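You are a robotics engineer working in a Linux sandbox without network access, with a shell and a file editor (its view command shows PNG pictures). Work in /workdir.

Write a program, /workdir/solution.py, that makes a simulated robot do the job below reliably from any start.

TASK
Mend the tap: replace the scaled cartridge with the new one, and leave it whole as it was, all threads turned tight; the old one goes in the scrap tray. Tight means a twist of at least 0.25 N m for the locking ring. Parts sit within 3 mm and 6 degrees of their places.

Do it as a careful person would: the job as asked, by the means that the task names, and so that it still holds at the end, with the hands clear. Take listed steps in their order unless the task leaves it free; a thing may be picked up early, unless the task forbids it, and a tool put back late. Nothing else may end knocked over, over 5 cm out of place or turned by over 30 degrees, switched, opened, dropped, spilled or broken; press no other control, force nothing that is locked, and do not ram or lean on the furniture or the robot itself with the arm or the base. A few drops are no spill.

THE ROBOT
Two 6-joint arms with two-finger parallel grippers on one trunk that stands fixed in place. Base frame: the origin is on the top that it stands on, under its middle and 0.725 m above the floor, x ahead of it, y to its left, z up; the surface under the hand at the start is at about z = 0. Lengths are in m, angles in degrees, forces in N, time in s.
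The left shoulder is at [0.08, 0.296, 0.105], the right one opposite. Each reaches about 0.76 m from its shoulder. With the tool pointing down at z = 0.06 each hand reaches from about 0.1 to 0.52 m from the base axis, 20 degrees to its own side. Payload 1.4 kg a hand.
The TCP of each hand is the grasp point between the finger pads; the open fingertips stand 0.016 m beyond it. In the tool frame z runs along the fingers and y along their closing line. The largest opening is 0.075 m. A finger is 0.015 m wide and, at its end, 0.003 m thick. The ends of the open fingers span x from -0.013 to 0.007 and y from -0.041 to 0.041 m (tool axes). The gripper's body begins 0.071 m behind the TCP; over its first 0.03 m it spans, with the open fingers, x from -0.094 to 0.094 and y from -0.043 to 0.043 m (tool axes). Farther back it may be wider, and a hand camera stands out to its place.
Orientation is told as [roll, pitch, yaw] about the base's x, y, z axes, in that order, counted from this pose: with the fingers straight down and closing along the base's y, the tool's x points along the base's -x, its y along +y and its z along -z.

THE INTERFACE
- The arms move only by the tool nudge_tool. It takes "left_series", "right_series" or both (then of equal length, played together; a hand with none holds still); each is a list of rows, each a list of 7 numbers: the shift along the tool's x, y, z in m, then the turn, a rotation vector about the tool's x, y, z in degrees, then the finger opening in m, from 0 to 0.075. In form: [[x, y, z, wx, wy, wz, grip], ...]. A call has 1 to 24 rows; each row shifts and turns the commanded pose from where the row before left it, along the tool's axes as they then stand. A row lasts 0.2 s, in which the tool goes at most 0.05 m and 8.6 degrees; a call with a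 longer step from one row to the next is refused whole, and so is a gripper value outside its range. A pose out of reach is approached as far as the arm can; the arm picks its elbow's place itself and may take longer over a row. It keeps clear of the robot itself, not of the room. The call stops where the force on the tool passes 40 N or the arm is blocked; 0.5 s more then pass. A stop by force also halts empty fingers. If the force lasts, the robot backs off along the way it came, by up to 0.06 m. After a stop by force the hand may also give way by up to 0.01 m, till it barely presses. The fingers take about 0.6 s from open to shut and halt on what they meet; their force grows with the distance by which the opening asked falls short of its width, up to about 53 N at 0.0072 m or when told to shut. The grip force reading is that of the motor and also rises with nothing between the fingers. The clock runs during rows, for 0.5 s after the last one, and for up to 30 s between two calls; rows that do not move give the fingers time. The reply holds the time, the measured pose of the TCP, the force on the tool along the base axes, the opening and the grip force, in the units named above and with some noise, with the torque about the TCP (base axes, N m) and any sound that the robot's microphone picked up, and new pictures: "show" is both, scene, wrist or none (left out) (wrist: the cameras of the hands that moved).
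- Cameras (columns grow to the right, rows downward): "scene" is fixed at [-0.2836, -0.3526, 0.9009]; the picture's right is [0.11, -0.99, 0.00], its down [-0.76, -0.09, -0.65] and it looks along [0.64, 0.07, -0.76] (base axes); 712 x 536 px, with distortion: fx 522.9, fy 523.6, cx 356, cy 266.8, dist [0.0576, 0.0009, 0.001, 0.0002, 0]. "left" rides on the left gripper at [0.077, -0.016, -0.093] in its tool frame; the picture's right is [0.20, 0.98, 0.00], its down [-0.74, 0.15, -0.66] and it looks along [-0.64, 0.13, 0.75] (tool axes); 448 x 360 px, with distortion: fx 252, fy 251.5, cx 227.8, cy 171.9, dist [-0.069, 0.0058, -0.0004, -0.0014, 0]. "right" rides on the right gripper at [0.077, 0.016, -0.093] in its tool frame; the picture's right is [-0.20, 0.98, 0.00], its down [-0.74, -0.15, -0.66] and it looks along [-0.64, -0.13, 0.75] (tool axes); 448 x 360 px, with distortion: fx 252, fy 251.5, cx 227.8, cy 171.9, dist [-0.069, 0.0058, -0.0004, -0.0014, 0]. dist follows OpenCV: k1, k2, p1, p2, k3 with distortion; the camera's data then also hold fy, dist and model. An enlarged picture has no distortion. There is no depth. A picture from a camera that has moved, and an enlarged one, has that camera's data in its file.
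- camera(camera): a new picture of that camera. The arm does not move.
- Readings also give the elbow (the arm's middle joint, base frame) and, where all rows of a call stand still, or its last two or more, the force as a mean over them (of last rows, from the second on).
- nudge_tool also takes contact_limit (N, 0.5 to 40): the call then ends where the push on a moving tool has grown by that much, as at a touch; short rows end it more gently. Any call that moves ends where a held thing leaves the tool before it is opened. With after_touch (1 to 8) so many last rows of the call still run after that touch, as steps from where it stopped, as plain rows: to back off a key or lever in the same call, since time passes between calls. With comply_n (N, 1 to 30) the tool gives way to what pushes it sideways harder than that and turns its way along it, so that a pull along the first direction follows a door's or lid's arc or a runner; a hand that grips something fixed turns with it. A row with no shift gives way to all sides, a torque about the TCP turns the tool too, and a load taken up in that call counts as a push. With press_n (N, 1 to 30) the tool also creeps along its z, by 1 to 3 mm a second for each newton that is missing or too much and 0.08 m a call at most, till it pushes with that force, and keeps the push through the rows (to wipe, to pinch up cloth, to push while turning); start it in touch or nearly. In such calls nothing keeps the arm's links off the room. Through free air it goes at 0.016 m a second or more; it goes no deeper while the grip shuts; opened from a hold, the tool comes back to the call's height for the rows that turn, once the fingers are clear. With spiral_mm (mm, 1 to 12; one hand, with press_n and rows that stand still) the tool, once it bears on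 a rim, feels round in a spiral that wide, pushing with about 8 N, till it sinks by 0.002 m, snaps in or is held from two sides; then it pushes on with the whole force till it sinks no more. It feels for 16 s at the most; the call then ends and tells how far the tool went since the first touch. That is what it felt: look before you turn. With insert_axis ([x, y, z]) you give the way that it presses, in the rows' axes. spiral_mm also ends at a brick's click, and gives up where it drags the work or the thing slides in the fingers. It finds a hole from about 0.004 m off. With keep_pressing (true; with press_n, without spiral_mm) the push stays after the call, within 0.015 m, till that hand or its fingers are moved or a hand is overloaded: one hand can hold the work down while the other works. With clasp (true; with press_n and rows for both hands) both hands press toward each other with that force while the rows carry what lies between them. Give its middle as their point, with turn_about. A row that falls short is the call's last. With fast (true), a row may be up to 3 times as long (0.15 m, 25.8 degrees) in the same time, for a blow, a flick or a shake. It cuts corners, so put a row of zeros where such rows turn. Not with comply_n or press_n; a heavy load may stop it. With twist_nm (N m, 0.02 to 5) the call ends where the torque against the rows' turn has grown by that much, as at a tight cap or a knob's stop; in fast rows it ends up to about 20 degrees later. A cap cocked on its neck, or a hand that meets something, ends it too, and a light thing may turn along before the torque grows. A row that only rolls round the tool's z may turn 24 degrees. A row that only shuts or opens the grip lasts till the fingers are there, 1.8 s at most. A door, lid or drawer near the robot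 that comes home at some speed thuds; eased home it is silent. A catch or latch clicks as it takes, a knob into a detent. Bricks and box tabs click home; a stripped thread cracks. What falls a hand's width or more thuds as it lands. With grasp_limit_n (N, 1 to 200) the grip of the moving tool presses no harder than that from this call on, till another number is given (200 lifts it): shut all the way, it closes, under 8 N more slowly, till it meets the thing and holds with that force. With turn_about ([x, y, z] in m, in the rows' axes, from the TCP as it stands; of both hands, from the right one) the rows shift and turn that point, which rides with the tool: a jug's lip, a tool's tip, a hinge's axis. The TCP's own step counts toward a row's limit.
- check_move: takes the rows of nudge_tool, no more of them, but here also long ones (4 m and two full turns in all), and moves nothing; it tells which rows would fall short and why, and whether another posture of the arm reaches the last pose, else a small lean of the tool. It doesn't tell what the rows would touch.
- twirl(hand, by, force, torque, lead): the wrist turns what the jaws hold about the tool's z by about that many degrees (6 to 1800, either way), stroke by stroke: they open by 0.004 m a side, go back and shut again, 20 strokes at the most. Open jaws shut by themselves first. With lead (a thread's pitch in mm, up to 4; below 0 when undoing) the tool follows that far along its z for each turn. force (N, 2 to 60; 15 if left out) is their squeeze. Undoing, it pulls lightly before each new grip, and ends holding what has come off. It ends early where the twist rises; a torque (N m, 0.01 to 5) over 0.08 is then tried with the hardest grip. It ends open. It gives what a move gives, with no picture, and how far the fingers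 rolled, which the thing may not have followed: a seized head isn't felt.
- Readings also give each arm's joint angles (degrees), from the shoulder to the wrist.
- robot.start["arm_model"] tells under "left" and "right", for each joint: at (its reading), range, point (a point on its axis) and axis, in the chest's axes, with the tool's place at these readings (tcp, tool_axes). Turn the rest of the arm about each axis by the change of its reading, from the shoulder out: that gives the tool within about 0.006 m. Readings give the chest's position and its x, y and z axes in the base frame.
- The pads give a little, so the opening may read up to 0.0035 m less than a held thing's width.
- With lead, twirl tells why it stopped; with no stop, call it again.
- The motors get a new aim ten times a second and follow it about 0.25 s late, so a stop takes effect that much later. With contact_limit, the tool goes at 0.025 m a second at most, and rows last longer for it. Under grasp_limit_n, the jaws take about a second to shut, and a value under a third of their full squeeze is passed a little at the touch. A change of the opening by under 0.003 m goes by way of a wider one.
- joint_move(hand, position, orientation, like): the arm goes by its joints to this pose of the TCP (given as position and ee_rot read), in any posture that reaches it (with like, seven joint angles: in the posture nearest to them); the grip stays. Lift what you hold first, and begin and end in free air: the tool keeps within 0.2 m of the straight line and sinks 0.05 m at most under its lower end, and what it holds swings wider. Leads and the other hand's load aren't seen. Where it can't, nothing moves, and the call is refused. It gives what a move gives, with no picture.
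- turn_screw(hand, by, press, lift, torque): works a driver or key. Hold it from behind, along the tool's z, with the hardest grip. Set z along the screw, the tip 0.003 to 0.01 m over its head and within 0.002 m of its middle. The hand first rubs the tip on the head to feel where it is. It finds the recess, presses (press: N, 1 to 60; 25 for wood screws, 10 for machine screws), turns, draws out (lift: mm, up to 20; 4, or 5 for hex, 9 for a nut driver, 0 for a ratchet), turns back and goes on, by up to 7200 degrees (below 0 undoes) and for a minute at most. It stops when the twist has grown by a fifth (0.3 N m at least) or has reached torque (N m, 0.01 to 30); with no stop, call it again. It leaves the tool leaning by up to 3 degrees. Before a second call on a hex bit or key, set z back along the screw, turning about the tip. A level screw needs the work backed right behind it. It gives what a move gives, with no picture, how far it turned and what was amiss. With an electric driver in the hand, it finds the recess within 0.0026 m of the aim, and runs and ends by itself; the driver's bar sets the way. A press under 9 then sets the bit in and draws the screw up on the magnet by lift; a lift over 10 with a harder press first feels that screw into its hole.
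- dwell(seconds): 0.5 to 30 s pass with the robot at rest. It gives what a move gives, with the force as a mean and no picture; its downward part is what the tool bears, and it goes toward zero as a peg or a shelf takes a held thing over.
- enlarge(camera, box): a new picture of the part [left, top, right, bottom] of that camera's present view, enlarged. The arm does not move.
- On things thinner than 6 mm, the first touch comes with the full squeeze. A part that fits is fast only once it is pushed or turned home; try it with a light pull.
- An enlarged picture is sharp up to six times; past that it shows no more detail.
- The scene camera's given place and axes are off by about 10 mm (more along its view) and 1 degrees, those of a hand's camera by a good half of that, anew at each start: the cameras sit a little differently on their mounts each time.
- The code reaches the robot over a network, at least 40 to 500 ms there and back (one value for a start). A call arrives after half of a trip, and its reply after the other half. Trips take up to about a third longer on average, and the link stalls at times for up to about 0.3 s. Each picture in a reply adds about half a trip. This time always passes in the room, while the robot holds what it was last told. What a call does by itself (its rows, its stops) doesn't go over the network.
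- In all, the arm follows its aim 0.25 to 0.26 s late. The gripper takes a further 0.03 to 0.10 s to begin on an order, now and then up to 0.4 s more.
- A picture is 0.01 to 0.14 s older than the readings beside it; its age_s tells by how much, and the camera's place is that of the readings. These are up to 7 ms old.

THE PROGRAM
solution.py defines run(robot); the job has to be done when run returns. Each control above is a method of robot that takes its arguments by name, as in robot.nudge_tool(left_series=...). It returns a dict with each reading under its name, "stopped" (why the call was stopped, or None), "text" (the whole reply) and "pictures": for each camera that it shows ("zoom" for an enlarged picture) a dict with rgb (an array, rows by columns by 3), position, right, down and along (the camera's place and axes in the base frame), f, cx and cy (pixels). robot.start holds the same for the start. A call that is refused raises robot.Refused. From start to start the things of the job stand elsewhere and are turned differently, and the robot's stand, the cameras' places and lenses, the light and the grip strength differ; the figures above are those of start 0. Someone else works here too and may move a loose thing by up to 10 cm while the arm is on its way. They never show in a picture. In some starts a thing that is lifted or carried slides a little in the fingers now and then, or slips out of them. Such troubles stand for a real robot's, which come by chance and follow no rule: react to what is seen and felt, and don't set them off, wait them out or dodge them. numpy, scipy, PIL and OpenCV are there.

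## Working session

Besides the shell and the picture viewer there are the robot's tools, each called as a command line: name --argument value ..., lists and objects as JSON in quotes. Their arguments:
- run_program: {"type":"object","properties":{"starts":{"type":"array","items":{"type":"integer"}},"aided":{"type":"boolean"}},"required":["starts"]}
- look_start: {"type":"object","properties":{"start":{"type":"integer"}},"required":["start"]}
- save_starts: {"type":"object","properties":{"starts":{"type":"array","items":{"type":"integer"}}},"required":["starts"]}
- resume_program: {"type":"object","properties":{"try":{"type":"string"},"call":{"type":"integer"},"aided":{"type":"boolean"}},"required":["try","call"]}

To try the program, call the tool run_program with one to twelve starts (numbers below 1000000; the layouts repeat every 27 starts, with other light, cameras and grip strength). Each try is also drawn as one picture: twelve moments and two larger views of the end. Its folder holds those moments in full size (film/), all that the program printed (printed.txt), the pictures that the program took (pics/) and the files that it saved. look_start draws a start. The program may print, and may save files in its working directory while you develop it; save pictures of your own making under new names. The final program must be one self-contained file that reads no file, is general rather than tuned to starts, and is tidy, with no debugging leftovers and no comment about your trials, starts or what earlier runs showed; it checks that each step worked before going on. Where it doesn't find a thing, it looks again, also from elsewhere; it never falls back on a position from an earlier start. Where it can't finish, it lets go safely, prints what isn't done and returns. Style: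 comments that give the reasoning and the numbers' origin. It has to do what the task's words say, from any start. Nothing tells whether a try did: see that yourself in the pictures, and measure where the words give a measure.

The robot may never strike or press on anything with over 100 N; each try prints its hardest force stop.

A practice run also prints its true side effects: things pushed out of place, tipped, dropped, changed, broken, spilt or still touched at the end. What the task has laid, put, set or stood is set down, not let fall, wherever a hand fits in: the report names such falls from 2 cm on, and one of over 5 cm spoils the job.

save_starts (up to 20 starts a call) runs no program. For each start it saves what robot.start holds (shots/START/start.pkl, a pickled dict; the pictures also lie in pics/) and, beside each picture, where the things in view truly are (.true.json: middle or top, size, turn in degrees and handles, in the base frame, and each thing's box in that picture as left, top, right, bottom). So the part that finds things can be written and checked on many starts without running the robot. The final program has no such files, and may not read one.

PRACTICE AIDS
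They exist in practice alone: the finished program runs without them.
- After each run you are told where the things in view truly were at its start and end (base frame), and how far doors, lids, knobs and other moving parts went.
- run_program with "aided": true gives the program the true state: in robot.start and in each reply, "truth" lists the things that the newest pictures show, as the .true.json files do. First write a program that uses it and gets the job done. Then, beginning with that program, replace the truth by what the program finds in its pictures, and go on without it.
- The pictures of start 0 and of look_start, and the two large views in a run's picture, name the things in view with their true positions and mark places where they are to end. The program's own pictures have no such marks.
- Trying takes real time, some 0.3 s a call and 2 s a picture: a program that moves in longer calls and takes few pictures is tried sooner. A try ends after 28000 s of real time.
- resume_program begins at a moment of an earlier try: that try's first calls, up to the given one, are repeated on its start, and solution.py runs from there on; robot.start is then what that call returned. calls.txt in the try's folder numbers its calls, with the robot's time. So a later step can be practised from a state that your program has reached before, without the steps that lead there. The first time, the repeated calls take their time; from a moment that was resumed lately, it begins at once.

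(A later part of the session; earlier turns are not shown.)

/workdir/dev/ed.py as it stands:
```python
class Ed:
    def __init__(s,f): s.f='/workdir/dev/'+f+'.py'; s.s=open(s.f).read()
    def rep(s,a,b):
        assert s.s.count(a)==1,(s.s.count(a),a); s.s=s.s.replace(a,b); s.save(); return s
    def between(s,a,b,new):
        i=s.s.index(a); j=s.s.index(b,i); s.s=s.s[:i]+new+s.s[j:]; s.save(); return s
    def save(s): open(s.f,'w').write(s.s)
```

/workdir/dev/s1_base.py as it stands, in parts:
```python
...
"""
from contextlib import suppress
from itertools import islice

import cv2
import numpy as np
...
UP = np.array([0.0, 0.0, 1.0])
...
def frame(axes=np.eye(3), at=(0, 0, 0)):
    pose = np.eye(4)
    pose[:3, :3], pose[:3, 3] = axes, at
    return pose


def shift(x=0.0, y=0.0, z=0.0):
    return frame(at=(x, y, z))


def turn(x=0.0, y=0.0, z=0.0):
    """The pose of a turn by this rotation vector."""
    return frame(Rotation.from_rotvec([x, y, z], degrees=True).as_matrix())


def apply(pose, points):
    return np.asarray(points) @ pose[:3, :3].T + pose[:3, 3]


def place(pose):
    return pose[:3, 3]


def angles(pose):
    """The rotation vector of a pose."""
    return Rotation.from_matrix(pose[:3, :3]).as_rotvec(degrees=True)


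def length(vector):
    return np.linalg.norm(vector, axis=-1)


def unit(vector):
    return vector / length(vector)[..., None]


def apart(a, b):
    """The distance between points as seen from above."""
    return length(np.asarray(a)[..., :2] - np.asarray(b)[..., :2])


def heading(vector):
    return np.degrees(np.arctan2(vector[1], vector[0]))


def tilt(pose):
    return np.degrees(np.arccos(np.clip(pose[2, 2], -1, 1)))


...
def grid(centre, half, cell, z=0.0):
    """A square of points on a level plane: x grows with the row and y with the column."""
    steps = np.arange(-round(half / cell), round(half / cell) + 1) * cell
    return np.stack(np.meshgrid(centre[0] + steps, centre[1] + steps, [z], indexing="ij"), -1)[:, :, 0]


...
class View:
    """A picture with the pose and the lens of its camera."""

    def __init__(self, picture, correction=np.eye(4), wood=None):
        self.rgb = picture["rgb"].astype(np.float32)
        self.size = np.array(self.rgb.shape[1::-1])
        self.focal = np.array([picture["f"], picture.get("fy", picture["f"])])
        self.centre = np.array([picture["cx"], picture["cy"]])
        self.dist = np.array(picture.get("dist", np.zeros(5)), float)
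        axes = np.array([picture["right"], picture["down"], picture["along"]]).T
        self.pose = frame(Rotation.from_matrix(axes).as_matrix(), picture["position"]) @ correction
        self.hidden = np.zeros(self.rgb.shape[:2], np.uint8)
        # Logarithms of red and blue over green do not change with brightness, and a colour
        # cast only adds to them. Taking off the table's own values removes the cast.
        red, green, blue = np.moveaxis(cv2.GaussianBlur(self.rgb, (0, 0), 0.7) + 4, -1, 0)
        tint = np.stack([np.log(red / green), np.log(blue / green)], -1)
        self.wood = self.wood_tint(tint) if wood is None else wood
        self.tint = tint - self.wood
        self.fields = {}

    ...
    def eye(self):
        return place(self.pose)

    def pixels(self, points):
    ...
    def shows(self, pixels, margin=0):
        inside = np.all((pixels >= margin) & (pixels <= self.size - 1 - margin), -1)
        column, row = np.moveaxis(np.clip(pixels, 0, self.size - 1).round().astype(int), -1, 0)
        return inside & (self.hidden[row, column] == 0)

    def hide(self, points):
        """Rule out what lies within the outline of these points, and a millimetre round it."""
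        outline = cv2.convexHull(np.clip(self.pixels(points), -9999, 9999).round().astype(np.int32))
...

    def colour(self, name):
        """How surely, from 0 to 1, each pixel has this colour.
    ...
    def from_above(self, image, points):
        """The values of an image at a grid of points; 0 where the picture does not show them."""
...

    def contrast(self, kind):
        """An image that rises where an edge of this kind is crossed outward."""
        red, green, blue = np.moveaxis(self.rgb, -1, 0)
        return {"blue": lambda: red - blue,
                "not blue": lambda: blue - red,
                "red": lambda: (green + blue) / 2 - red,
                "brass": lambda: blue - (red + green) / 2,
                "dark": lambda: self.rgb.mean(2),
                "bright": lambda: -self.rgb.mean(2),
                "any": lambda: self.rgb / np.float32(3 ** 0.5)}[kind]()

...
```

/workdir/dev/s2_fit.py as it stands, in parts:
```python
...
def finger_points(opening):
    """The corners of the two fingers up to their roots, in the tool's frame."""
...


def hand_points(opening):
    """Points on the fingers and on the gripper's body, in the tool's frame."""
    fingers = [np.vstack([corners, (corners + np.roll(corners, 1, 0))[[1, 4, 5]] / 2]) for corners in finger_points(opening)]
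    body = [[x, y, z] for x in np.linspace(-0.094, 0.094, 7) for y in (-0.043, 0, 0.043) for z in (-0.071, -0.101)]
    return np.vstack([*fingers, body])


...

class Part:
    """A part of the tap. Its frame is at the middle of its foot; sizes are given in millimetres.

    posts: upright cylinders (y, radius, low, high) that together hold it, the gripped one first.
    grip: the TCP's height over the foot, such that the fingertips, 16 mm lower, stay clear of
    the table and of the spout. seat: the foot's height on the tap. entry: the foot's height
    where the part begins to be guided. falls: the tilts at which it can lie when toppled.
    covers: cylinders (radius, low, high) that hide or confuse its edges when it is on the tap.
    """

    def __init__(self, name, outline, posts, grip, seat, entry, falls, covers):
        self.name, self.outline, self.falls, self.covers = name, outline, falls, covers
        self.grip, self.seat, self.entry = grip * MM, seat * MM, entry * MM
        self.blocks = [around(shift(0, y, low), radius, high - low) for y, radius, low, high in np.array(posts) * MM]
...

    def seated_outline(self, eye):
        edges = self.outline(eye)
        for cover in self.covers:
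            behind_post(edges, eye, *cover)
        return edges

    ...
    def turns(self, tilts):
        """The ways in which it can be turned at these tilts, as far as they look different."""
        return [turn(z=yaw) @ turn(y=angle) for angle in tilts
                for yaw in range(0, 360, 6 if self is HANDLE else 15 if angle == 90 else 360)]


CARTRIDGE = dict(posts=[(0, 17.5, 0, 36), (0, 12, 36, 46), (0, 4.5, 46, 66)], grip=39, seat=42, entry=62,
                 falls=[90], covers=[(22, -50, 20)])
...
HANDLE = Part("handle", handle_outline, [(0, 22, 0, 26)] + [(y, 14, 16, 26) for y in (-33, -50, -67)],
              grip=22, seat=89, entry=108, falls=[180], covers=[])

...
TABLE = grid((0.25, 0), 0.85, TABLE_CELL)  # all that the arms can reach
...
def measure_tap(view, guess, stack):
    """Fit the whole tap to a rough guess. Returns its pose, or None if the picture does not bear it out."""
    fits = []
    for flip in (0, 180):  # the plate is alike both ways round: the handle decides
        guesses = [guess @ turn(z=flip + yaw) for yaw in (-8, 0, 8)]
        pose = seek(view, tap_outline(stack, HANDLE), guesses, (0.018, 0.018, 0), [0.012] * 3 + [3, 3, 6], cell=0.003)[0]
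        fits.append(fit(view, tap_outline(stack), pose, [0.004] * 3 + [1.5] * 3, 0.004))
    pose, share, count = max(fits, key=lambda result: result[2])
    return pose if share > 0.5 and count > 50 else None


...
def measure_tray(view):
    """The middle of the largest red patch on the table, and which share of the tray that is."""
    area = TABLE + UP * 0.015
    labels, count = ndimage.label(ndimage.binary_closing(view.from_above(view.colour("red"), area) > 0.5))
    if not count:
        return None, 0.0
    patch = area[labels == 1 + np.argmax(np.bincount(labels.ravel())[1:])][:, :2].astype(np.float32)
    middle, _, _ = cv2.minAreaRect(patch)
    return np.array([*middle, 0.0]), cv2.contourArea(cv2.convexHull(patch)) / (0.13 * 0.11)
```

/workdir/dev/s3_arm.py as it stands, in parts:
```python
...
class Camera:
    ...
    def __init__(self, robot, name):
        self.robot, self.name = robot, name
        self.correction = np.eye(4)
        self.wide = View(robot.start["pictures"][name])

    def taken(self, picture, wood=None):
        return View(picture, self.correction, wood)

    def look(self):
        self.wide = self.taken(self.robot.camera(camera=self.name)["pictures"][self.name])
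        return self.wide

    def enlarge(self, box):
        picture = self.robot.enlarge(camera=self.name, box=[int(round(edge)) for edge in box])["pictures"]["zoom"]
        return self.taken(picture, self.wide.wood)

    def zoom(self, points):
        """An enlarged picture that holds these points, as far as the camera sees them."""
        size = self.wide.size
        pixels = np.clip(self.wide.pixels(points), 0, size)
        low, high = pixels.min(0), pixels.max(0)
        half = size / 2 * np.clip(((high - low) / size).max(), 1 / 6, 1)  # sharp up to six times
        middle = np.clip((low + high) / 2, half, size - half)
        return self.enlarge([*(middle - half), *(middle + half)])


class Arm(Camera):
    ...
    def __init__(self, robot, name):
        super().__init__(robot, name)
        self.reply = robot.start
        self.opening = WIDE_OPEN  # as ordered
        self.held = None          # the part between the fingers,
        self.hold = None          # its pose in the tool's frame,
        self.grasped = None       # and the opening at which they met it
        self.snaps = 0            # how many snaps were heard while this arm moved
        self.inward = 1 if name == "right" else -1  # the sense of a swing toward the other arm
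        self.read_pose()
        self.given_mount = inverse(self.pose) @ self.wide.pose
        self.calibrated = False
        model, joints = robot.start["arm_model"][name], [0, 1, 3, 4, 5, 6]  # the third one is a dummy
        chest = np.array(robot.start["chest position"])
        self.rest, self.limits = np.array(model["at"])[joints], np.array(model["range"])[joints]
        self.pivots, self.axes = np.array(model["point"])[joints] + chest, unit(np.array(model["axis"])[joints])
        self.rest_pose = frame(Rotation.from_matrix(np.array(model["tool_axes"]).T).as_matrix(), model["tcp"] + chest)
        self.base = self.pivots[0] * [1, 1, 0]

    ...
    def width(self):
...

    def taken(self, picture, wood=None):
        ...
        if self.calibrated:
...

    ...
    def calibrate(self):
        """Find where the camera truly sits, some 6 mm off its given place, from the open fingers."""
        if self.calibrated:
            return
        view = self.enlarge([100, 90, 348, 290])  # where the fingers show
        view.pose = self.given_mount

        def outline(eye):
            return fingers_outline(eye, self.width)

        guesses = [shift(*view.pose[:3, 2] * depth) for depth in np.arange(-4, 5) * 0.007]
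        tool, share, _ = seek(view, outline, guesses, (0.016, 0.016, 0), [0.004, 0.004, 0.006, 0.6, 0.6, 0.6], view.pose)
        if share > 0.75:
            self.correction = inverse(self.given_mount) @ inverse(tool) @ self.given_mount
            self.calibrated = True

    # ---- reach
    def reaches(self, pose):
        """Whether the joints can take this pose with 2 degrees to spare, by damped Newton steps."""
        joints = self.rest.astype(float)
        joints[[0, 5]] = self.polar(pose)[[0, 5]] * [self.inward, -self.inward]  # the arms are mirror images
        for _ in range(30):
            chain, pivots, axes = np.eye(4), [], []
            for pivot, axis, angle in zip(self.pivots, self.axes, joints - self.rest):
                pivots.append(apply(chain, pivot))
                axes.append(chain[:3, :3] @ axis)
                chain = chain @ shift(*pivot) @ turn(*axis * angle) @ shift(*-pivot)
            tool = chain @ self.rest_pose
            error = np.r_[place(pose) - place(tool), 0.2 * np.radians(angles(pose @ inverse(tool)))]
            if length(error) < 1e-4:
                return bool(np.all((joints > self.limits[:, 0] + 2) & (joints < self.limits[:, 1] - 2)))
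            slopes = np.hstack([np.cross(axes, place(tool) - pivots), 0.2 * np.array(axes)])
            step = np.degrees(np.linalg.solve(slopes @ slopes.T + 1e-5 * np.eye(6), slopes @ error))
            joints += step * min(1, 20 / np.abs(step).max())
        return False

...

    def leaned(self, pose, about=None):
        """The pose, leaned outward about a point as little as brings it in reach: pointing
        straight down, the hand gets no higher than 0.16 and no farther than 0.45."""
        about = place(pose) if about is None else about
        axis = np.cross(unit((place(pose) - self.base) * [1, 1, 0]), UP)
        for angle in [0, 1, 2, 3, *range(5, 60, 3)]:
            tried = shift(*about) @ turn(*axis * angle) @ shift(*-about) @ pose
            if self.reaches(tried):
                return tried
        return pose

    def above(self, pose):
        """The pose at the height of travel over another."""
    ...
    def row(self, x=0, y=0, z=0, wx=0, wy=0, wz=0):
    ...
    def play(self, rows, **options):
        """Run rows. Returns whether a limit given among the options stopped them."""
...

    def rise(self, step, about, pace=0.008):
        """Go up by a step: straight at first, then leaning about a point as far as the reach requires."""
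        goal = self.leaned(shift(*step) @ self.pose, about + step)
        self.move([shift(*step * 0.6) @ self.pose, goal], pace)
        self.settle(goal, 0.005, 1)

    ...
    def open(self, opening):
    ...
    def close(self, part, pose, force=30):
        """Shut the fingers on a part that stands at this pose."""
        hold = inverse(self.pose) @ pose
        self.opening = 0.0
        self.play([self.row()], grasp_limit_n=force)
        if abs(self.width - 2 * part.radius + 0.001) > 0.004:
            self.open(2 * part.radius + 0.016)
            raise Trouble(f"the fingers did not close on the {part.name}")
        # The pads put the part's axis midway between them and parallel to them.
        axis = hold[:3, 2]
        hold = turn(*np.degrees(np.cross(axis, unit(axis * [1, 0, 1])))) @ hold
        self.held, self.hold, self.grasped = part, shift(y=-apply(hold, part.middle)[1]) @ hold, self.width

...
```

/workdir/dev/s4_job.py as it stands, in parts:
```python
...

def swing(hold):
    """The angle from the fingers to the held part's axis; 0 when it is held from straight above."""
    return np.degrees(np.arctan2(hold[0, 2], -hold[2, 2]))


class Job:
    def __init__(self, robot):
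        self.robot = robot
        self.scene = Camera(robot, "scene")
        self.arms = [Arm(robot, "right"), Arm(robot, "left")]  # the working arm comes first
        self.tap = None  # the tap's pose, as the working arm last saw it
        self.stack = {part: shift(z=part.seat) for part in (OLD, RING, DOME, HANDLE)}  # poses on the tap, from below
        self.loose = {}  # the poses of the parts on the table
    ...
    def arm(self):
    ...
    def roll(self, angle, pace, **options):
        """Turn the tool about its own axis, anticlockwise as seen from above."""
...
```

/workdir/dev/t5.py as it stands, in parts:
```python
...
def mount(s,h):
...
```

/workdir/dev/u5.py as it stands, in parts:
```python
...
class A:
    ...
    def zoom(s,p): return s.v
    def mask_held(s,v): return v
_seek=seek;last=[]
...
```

View /tmp/m.png

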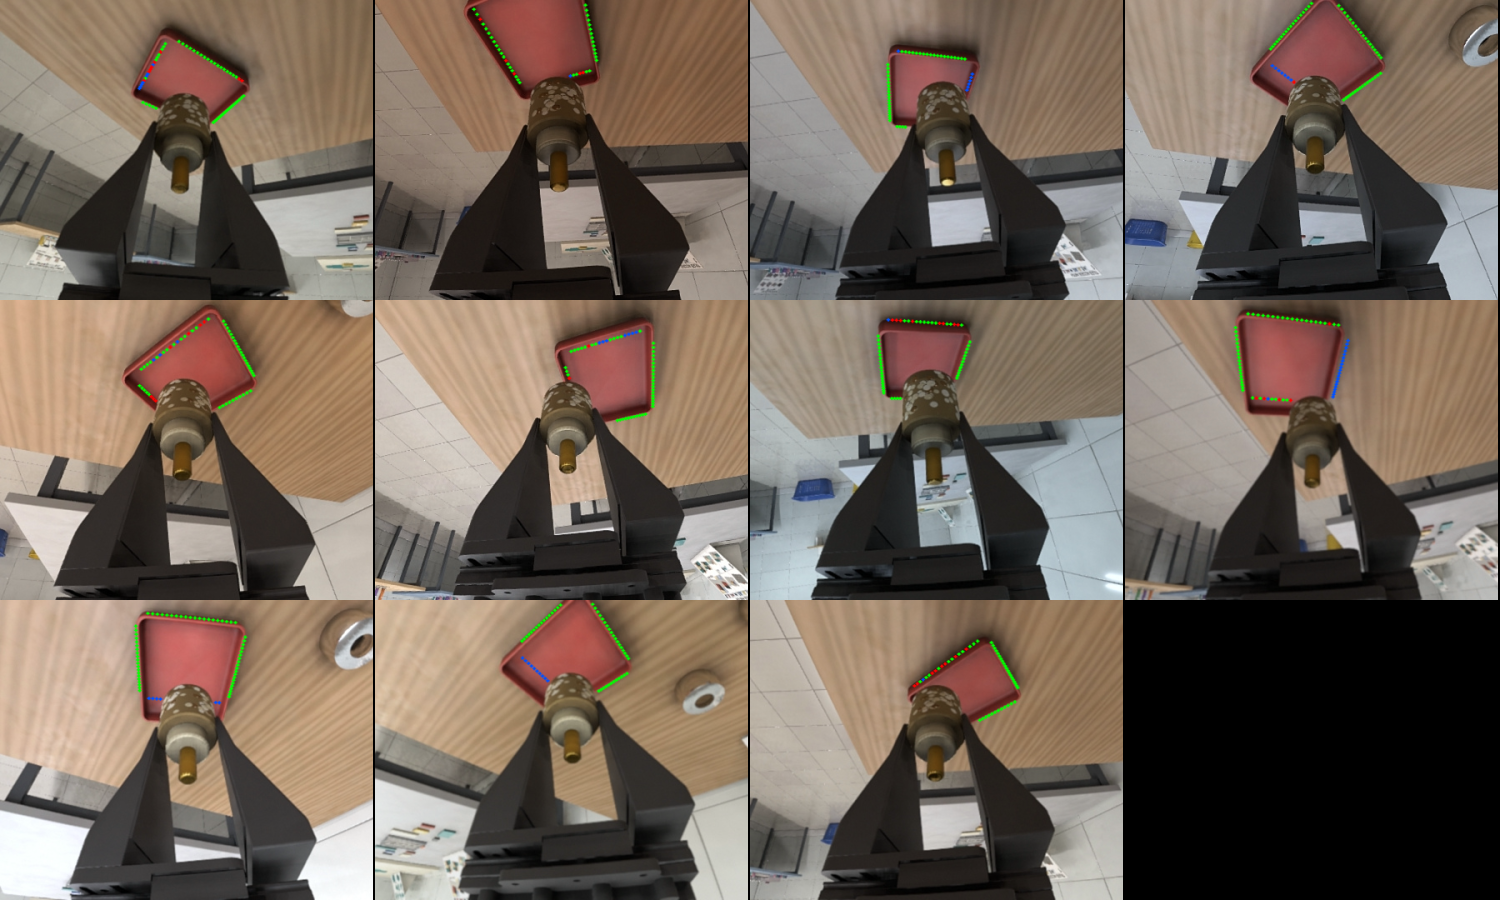

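```bash
cd /workdir; mkdir -p dev/old15; cp dev/s[1-4]*.py dev/hook.py dev/lib.py dev/old15/
python3 - <<'E'
exec(open('/workdir/dev/ed.py').read())
e=Ed('s1_base')
e.rep('''from contextlib import suppress
from itertools import islice
''','''from contextlib import suppress
from copy import copy
from itertools import islice
''')
e.rep('''def apply(pose, points):''','''def about(point, turned):
    """The same turn, made about a point."""
    return shift(*point) @ turned @ shift(*-point)


def apply(pose, points):''')
e.rep('''    def __init__(self, picture, correction=np.eye(4), wood=None):''','''    def __init__(self, picture, wood=None):''')
e.rep('''picture["position"]) @ correction''','''picture["position"])''')
e.rep('''    def contrast(self, kind):''','''    def ground_is(self, colour, spot, radius):
        """Whether the ground round a spot has this colour, as far as the picture shows it."""
        cells = grid(spot, radius, 0.003, spot[2])
        seen = self.shows(self.pixels(cells)) & (apart(cells, spot) < radius)
        return seen.sum() < 30 or self.from_above(self.colour(colour), cells)[seen].mean() > 0.8

    def contrast(self, kind):''')

e=Ed('s2_fit')
e.rep('''def hand_points(opening):
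    """Points on the fingers and on the gripper's body, in the tool's frame."""
    fingers = [np.vstack([corners, (corners + np.roll(corners, 1, 0))[[1, 4, 5]] / 2]) for corners in finger_points(opening)]
    body = [[x, y, z] for x in np.linspace(-0.094, 0.094, 7) for y in (-0.043, 0, 0.043) for z in (-0.071, -0.101)]
    return np.vstack([*fingers, body])
''','''BODY = np.array([[x, y, z] for x in np.linspace(-0.094, 0.094, 7) for y in (-0.043, 0, 0.043)
                 for z in (-0.071, -0.101)])  # the gripper's, as the robot's description gives it


def hand_points(opening):
    """Points on the fingers and on the gripper's body, in the tool's frame."""
    fingers = finger_points(opening)
    midway = [(corners + np.roll(corners, 1, 0))[[1, 4, 5]] / 2 for corners in fingers]
    return np.vstack([*fingers, *midway, BODY])
''')
e.rep('''class Part:
''','''def swing(hold):
    """The angle from the fingers to the held part's axis; 0 when it is held from straight above."""
    return np.copysign(180 - tilt(hold), hold[0, 2])


def endwise(hold):
    """Whether the fingers close on the part's foot and top, and not on its sides."""
    return abs(hold[1, 2]) > 0.7


class Part:
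''')
e.rep('''    def seated_outline(self, eye):''','''    def width(self, hold):
        return self.height if endwise(hold) else 2 * self.radius

    def seated_outline(self, eye):''')
e.rep('''        """The ways in which it can be turned at these tilts, as far as they look different."""
        return [turn(z=yaw) @ turn(y=angle) for angle in tilts
''','''        """The ways in which it can be turned at these tilts, as far as they look different.

        On its side the handle rolls 8 degrees, until the lever's edge lies on the table too.
        """
        return [turn(z=yaw) @ turn(y=angle) @ turn(z=8 * np.sin(np.radians(angle))) for angle in tilts
''')
e.rep("grip=39, seat=42","grip=41, seat=42")
e.rep("falls=[180], covers=[])","falls=[90, -90, 180], covers=[])")
e.rep('''    the table and of the spout. seat''','''    the table, the spout and the thread. seat''')
e.rep('''    pose, share, count = max(fits, key=lambda result: result[2])
    return pose if share > 0.5 and count > 50 else None
''','''    support = [count - count * (1 / share - 1) if count else 0 for _, share, count in fits]  # hits less misses
    pose, share, count = fits[np.argmax(support)]
    return pose if share > 0.5 and count > 50 and np.ptp(support) > 20 else None
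''')
e.rep('''    """The middle of the largest red patch on the table, and which share of the tray that is."""
    area = TABLE + UP * 0.015
    labels, count = ndimage.label(ndimage.binary_closing(view.from_above(view.colour("red"), area) > 0.5))
    if not count:
        return None, 0.0
''','''    """The middle of the largest red patch with wood beside it, and which share of the tray that is."""
    area = TABLE + UP * 0.015
    red, wood = (view.from_above(view.colour(name), area) > 0.5 for name in ("red", "wood"))
    beside_wood = ndimage.uniform_filter(wood * 1.0, 9) > 0.3
    labels, count = ndimage.label(ndimage.binary_propagation(red & beside_wood, mask=ndimage.binary_closing(red)))
    if not count:
        return None, 0.0
''')

e=Ed('s3_arm')
e.between('''        self.correction = np.eye(4)''','''    def zoom(self, points):''','''        self.wide = View(robot.start["pictures"][name])

    def shoot(self, box=None):
        """A new picture; with a box, an enlarged one of that part of the view."""
        if box is None:
            return View(self.robot.camera(camera=self.name)["pictures"][self.name])
        reply = self.robot.enlarge(camera=self.name, box=[int(round(edge)) for edge in box])
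        return View(reply["pictures"]["zoom"], self.wide.wood)

    def look(self):
        self.wide = self.shoot()
        return self.wide

    def level(self, point):
        """How a thing that stands upright at a point is turned, by this camera's readings."""
        return np.eye(4)

    def levelled(self):
        """The last wide picture, with the camera's pose righted as far as its error is known."""
        return self.wide

''')
e.rep("return self.enlarge([*(middle - half), *(middle + half)])","return self.shoot([*(middle - half), *(middle + half)])")
e.rep('''        self.given_mount = inverse(self.pose) @ self.wide.pose
''','''        self.sag = np.zeros(3)    # the tilt of what is upright, by the readings at a bearing of 0
        self.mount = self.given_mount = inverse(self.pose) @ self.wide.pose  # the camera's pose on the tool
''')
e.between('''    def taken(self, picture, wood=None):
        view = super()''','''    def mask_held''','''    def shoot(self, box=None):
        for _ in range(3):
            view = super().shoot(box)
            if length(angles(inverse(view.pose) @ self.pose @ self.given_mount)) < 0.7:
                break
            self.play([self.row()] * 3)  # it has moved since the last reading: a stretched arm sways for a while
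        view.pose = self.pose @ self.mount
        if self.calibrated:
            for finger in finger_points(self.width):
                view.hide(apply(self.pose, finger))
        return view

    def zoom(self, points):
        self.wide.pose = self.pose @ self.mount
        return super().zoom(points)

    def note_level(self, upright):
        """Learn the arm's sag from the measured pose of an upright thing. It swings round with the arm."""
        self.sag = apply(turn(z=-heading(place(upright) - self.base)), np.degrees(np.cross(UP, upright[:3, 2])))

    def level(self, point):
        return turn(*apply(turn(z=heading(point - self.base)), self.sag))

    def levelled(self):
        view = copy(self.wide)
        view.pose = about(place(self.pose), inverse(self.level(place(self.pose)))) @ view.pose
        return view

''')
e.rep("view = self.enlarge([100, 90, 348, 290])","view = self.shoot([100, 90, 348, 290])")
e.rep('''            self.correction = inverse(self.given_mount) @ inverse(tool) @ self.given_mount
            self.calibrated = True
''','''            self.mount, self.calibrated = inverse(tool) @ self.given_mount, True
''')
e.rep("chain = chain @ shift(*pivot) @ turn(*axis * angle) @ shift(*-pivot)","chain = chain @ about(pivot, turn(*axis * angle))")
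e.rep("def leaned(self, pose, about=None):","def leaned(self, pose, point=None):")
e.rep("        about = place(pose) if about is None else about\n","        point = place(pose) if point is None else point\n")
e.rep("tried = shift(*about) @ turn(*axis * angle) @ shift(*-about) @ pose","tried = about(point, turn(*axis * angle)) @ pose")
e.rep("def rise(self, step, about, pace=0.008):","def rise(self, step, point, pace=0.008):")
e.rep("self.pose, about + step)","self.pose, point + step)")
e.rep('''        if abs(self.width - 2 * part.radius + 0.001) > 0.004:
            self.open(2 * part.radius + 0.016)
''','''        if abs(self.width - part.width(hold) + 0.001) > 0.004:
            self.open(part.width(hold) + 0.016)
''')
e.rep('''        # The pads put the part's axis midway between them and parallel to them.
        axis = hold[:3, 2]
        hold = turn(*np.degrees(np.cross(axis, unit(axis * [1, 0, 1])))) @ hold
''','''        # The pads centre the part between them and turn it square to them.
        axis = hold[:3, 2]
        hold = turn(*np.degrees(np.cross(axis, unit(axis * ([0, 1, 0] if endwise(hold) else [1, 0, 1]))))) @ hold
''')
E
grep -n "correction\|enlarge(" dev/s*.py
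```

```text
dev/s3_arm.py:20:        reply = self.robot.enlarge(camera=self.name, box=[int(round(edge)) for edge in box])
```

```bash
cd /workdir; wc -l dev/s*.py dev/hook.py dev/lib.py; cat dev/build.sh; cat dev/s1_base.py
```

```text
  226 dev/s1_base.py
  462 dev/s2_fit.py
  289 dev/s3_arm.py
  577 dev/s4_job.py
   82 dev/hook.py
   73 dev/lib.py
 1709 total
#!/bin/bash
cd /workdir; cat dev/s1_base.py dev/s2_fit.py dev/s3_arm.py dev/s4_job.py > solution.py
[ "$1" = final ] || cat dev/hook.py >> solution.py
python3 -m py_compile solution.py && rm -rf __pycache__ && wc -l solution.py
"""Mend a mixer tap: strip it, scrap the scaled cartridge, fit the new one and rebuild it.

The order is the leaflet's: handle, cover dome, locking ring and cartridge come off, and go
back the other way round. The arm nearest to the tap does the work; the other one only
passes on what the first cannot reach.

The arm's readings are wrong by millimetres and degrees, but they are steady. So nothing is
aimed by them alone: a hand's camera measures both the held part and its seat, and the hand
moves by the difference. Poses are 4 x 4 matrices in the base frame, lengths are in metres
and angles in degrees. The sizes of the parts were measured from enlarged pictures.
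"""
from contextlib import suppress
from copy import copy
from itertools import islice

import cv2
import numpy as np
from numpy.linalg import inv as inverse
from scipy import ndimage
from scipy.spatial.transform import Rotation

MM = 0.001
UP = np.array([0.0, 0.0, 1.0])
HANGING = np.diag([-1.0, 1.0, -1.0])  # the tool's axes at roll = pitch = yaw = 0


class Trouble(Exception):
    """A step has gone wrong."""


# ---------------------------------------------------------------------------- geometry

def frame(axes=np.eye(3), at=(0, 0, 0)):
    pose = np.eye(4)
    pose[:3, :3], pose[:3, 3] = axes, at
    return pose


def shift(x=0.0, y=0.0, z=0.0):
    return frame(at=(x, y, z))


def turn(x=0.0, y=0.0, z=0.0):
    """The pose of a turn by this rotation vector."""
    return frame(Rotation.from_rotvec([x, y, z], degrees=True).as_matrix())


def about(point, turned):
    """The same turn, made about a point."""
    return shift(*point) @ turned @ shift(*-point)


def apply(pose, points):
    return np.asarray(points) @ pose[:3, :3].T + pose[:3, 3]


def place(pose):
    return pose[:3, 3]


def angles(pose):
    """The rotation vector of a pose."""
    return Rotation.from_matrix(pose[:3, :3]).as_rotvec(degrees=True)


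def length(vector):
    return np.linalg.norm(vector, axis=-1)


def unit(vector):
    return vector / length(vector)[..., None]


def apart(a, b):
    """The distance between points as seen from above."""
    return length(np.asarray(a)[..., :2] - np.asarray(b)[..., :2])


def heading(vector):
    return np.degrees(np.arctan2(vector[1], vector[0]))


def tilt(pose):
    return np.degrees(np.arccos(np.clip(pose[2, 2], -1, 1)))


def compass(count):
    """Level unit vectors, evenly spread."""
    angle = np.arange(count) * 2 * np.pi / count
    return np.stack([np.cos(angle), np.sin(angle), 0 * angle], 1)


def lattice(spans, cell):
    """Offsets that fill a box of these half sizes."""
    steps = [np.arange(-round(span / cell), round(span / cell) + 1) * cell for span in spans]
    return np.stack(np.meshgrid(*steps, indexing="ij"), -1).reshape(-1, 3)


def grid(centre, half, cell, z=0.0):
    """A square of points on a level plane: x grows with the row and y with the column."""
    steps = np.arange(-round(half / cell), round(half / cell) + 1) * cell
    return np.stack(np.meshgrid(centre[0] + steps, centre[1] + steps, [z], indexing="ij"), -1)[:, :, 0]


# ---------------------------------------------------------------------------- pictures

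def sample(image, pixels):
    pixels = pixels.astype(np.float32)
    return cv2.remap(image, pixels[..., 0], pixels[..., 1], cv2.INTER_LINEAR, borderMode=cv2.BORDER_REPLICATE)


class View:
    """A picture with the pose and the lens of its camera."""

    def __init__(self, picture, wood=None):
        self.rgb = picture["rgb"].astype(np.float32)
        self.size = np.array(self.rgb.shape[1::-1])
        self.focal = np.array([picture["f"], picture.get("fy", picture["f"])])
        self.centre = np.array([picture["cx"], picture["cy"]])
        self.dist = np.array(picture.get("dist", np.zeros(5)), float)
        axes = np.array([picture["right"], picture["down"], picture["along"]]).T
        self.pose = frame(Rotation.from_matrix(axes).as_matrix(), picture["position"])
        self.hidden = np.zeros(self.rgb.shape[:2], np.uint8)
        # Logarithms of red and blue over green do not change with brightness, and a colour
        # cast only adds to them. Taking off the table's own values removes the cast.
        red, green, blue = np.moveaxis(cv2.GaussianBlur(self.rgb, (0, 0), 0.7) + 4, -1, 0)
        tint = np.stack([np.log(red / green), np.log(blue / green)], -1)
        self.wood = self.wood_tint(tint) if wood is None else wood
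        self.tint = tint - self.wood
        self.fields = {}

    @staticmethod
    def wood_tint(tint):
        """Under a neutral light the table's tint is about (0.23, -0.27); casts add up to 0.12."""
        usual = np.array([0.23, -0.27], np.float32)
        near = tint[length(tint - usual) < 0.17]
        if len(near) < 500:
            return usual
        warmth = near[:, 0] - near[:, 1]  # the floor can be in that range too, but it is paler
        return np.median(near[warmth > np.percentile(warmth, 80) - 0.1], 0)

    @property
    def eye(self):
        return place(self.pose)

    def pixels(self, points):
        local = apply(inverse(self.pose), points)
        flat = local[..., :2] / np.maximum(local[..., 2:], 1e-3)
        if self.dist.any():
            (x, y), (k1, k2, p1, p2, k3) = np.moveaxis(flat, -1, 0), self.dist
            r2 = np.minimum(x * x + y * y, 4)  # far outside the picture the lens model folds back
            k = 1 + r2 * (k1 + r2 * (k2 + r2 * k3))
            flat = np.stack([x * k + 2 * p1 * x * y + p2 * (r2 + 2 * x * x),
                             y * k + p1 * (r2 + 2 * y * y) + 2 * p2 * x * y], -1)
        return flat * self.focal + self.centre

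    def scale(self, point):
        """Pixels per metre at a point."""
        return self.focal[0] / max(apply(inverse(self.pose), point)[2], 0.02)

    def shows(self, pixels, margin=0):
        inside = np.all((pixels >= margin) & (pixels <= self.size - 1 - margin), -1)
        column, row = np.moveaxis(np.clip(pixels, 0, self.size - 1).round().astype(int), -1, 0)
        return inside & (self.hidden[row, column] == 0)

    def hide(self, points):
        """Rule out what lies within the outline of these points, and a millimetre round it."""
        outline = cv2.convexHull(np.clip(self.pixels(points), -9999, 9999).round().astype(np.int32))
        cv2.fillPoly(self.hidden, [outline], 1)
        cv2.polylines(self.hidden, [outline], True, 1, int(2 * MM * self.scale(points.mean(0))) + 3)

    def colour(self, name):
        """How surely, from 0 to 1, each pixel has this colour.

        Against the table's, the tint of the plate is (-0.48, 0.53), of the new cartridge
        (-0.62, 0.64), of white or grey (-0.23, 0.27), of the tray (0.75, 0.1) and of brass
        (0, -0.6). Each ramp lies between its colour and the nearest other one.
        """
        u, v = np.moveaxis(self.tint, -1, 0)
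        ramp = {"wood": lambda: (0.17 - np.hypot(u, v - 0.02)) / 0.05,
                "blue": lambda: ((v - u) / 2 - 0.38) / 0.07,
                "red": lambda: np.minimum(u - 0.17, v + 0.15) / 0.08,
                "brass": lambda: (-0.2 - v) / 0.1}[name]()
        return np.clip(ramp, 0, 1).astype(np.float32)

    def from_above(self, image, points):
        """The values of an image at a grid of points; 0 where the picture does not show them."""
        pixels = self.pixels(points)
        return sample(image, pixels) * self.shows(pixels)

    def ground_is(self, colour, spot, radius):
        """Whether the ground round a spot has this colour, as far as the picture shows it."""
        cells = grid(spot, radius, 0.003, spot[2])
        seen = self.shows(self.pixels(cells)) & (apart(cells, spot) < radius)
        return seen.sum() < 30 or self.from_above(self.colour(colour), cells)[seen].mean() > 0.8

    def contrast(self, kind):
        """An image that rises where an edge of this kind is crossed outward."""
        red, green, blue = np.moveaxis(self.rgb, -1, 0)
        return {"blue": lambda: red - blue,
                "not blue": lambda: blue - red,
                "red": lambda: (green + blue) / 2 - red,
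                "brass": lambda: blue - (red + green) / 2,
                "dark": lambda: self.rgb.mean(2),
                "bright": lambda: -self.rgb.mean(2),
                "any": lambda: self.rgb / np.float32(3 ** 0.5)}[kind]()

    def edge_field(self, kind, blur):
        """Vectors of about unit length that cross the edges of this kind, smeared over some pixels.

        Edges of either sense have their angle doubled, which makes both senses alike. Wood and
        noise, with slopes of under 3 grey levels a pixel, hardly count.
        """
        if (kind, blur) not in self.fields:
            image = np.atleast_3d(self.contrast(kind))
            dx, dy = (ndimage.gaussian_filter(image, (1, 1, 0), order=order) for order in ((0, 1, 0), (1, 0, 0)))
            power = (dx * dx + dy * dy).sum(2) + 3 ** 2
            if kind == "any":
                field = np.dstack([(dx * dx - dy * dy).sum(2) / power, 2 * (dx * dy).sum(2) / power])
            else:
                field = np.dstack([dx, dy]) / np.sqrt(power)[..., None]
            field[self.hidden > 0] = 0
            field = cv2.GaussianBlur(field, (0, 0), blur) * np.float32(np.hypot(1, blur / 1.5))
            field[[0, -1]] = field[:, [0, -1]] = 0  # so that it is zero outside the picture too
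            self.fields[kind, blur] = field
        return self.fields[kind, blur]
```

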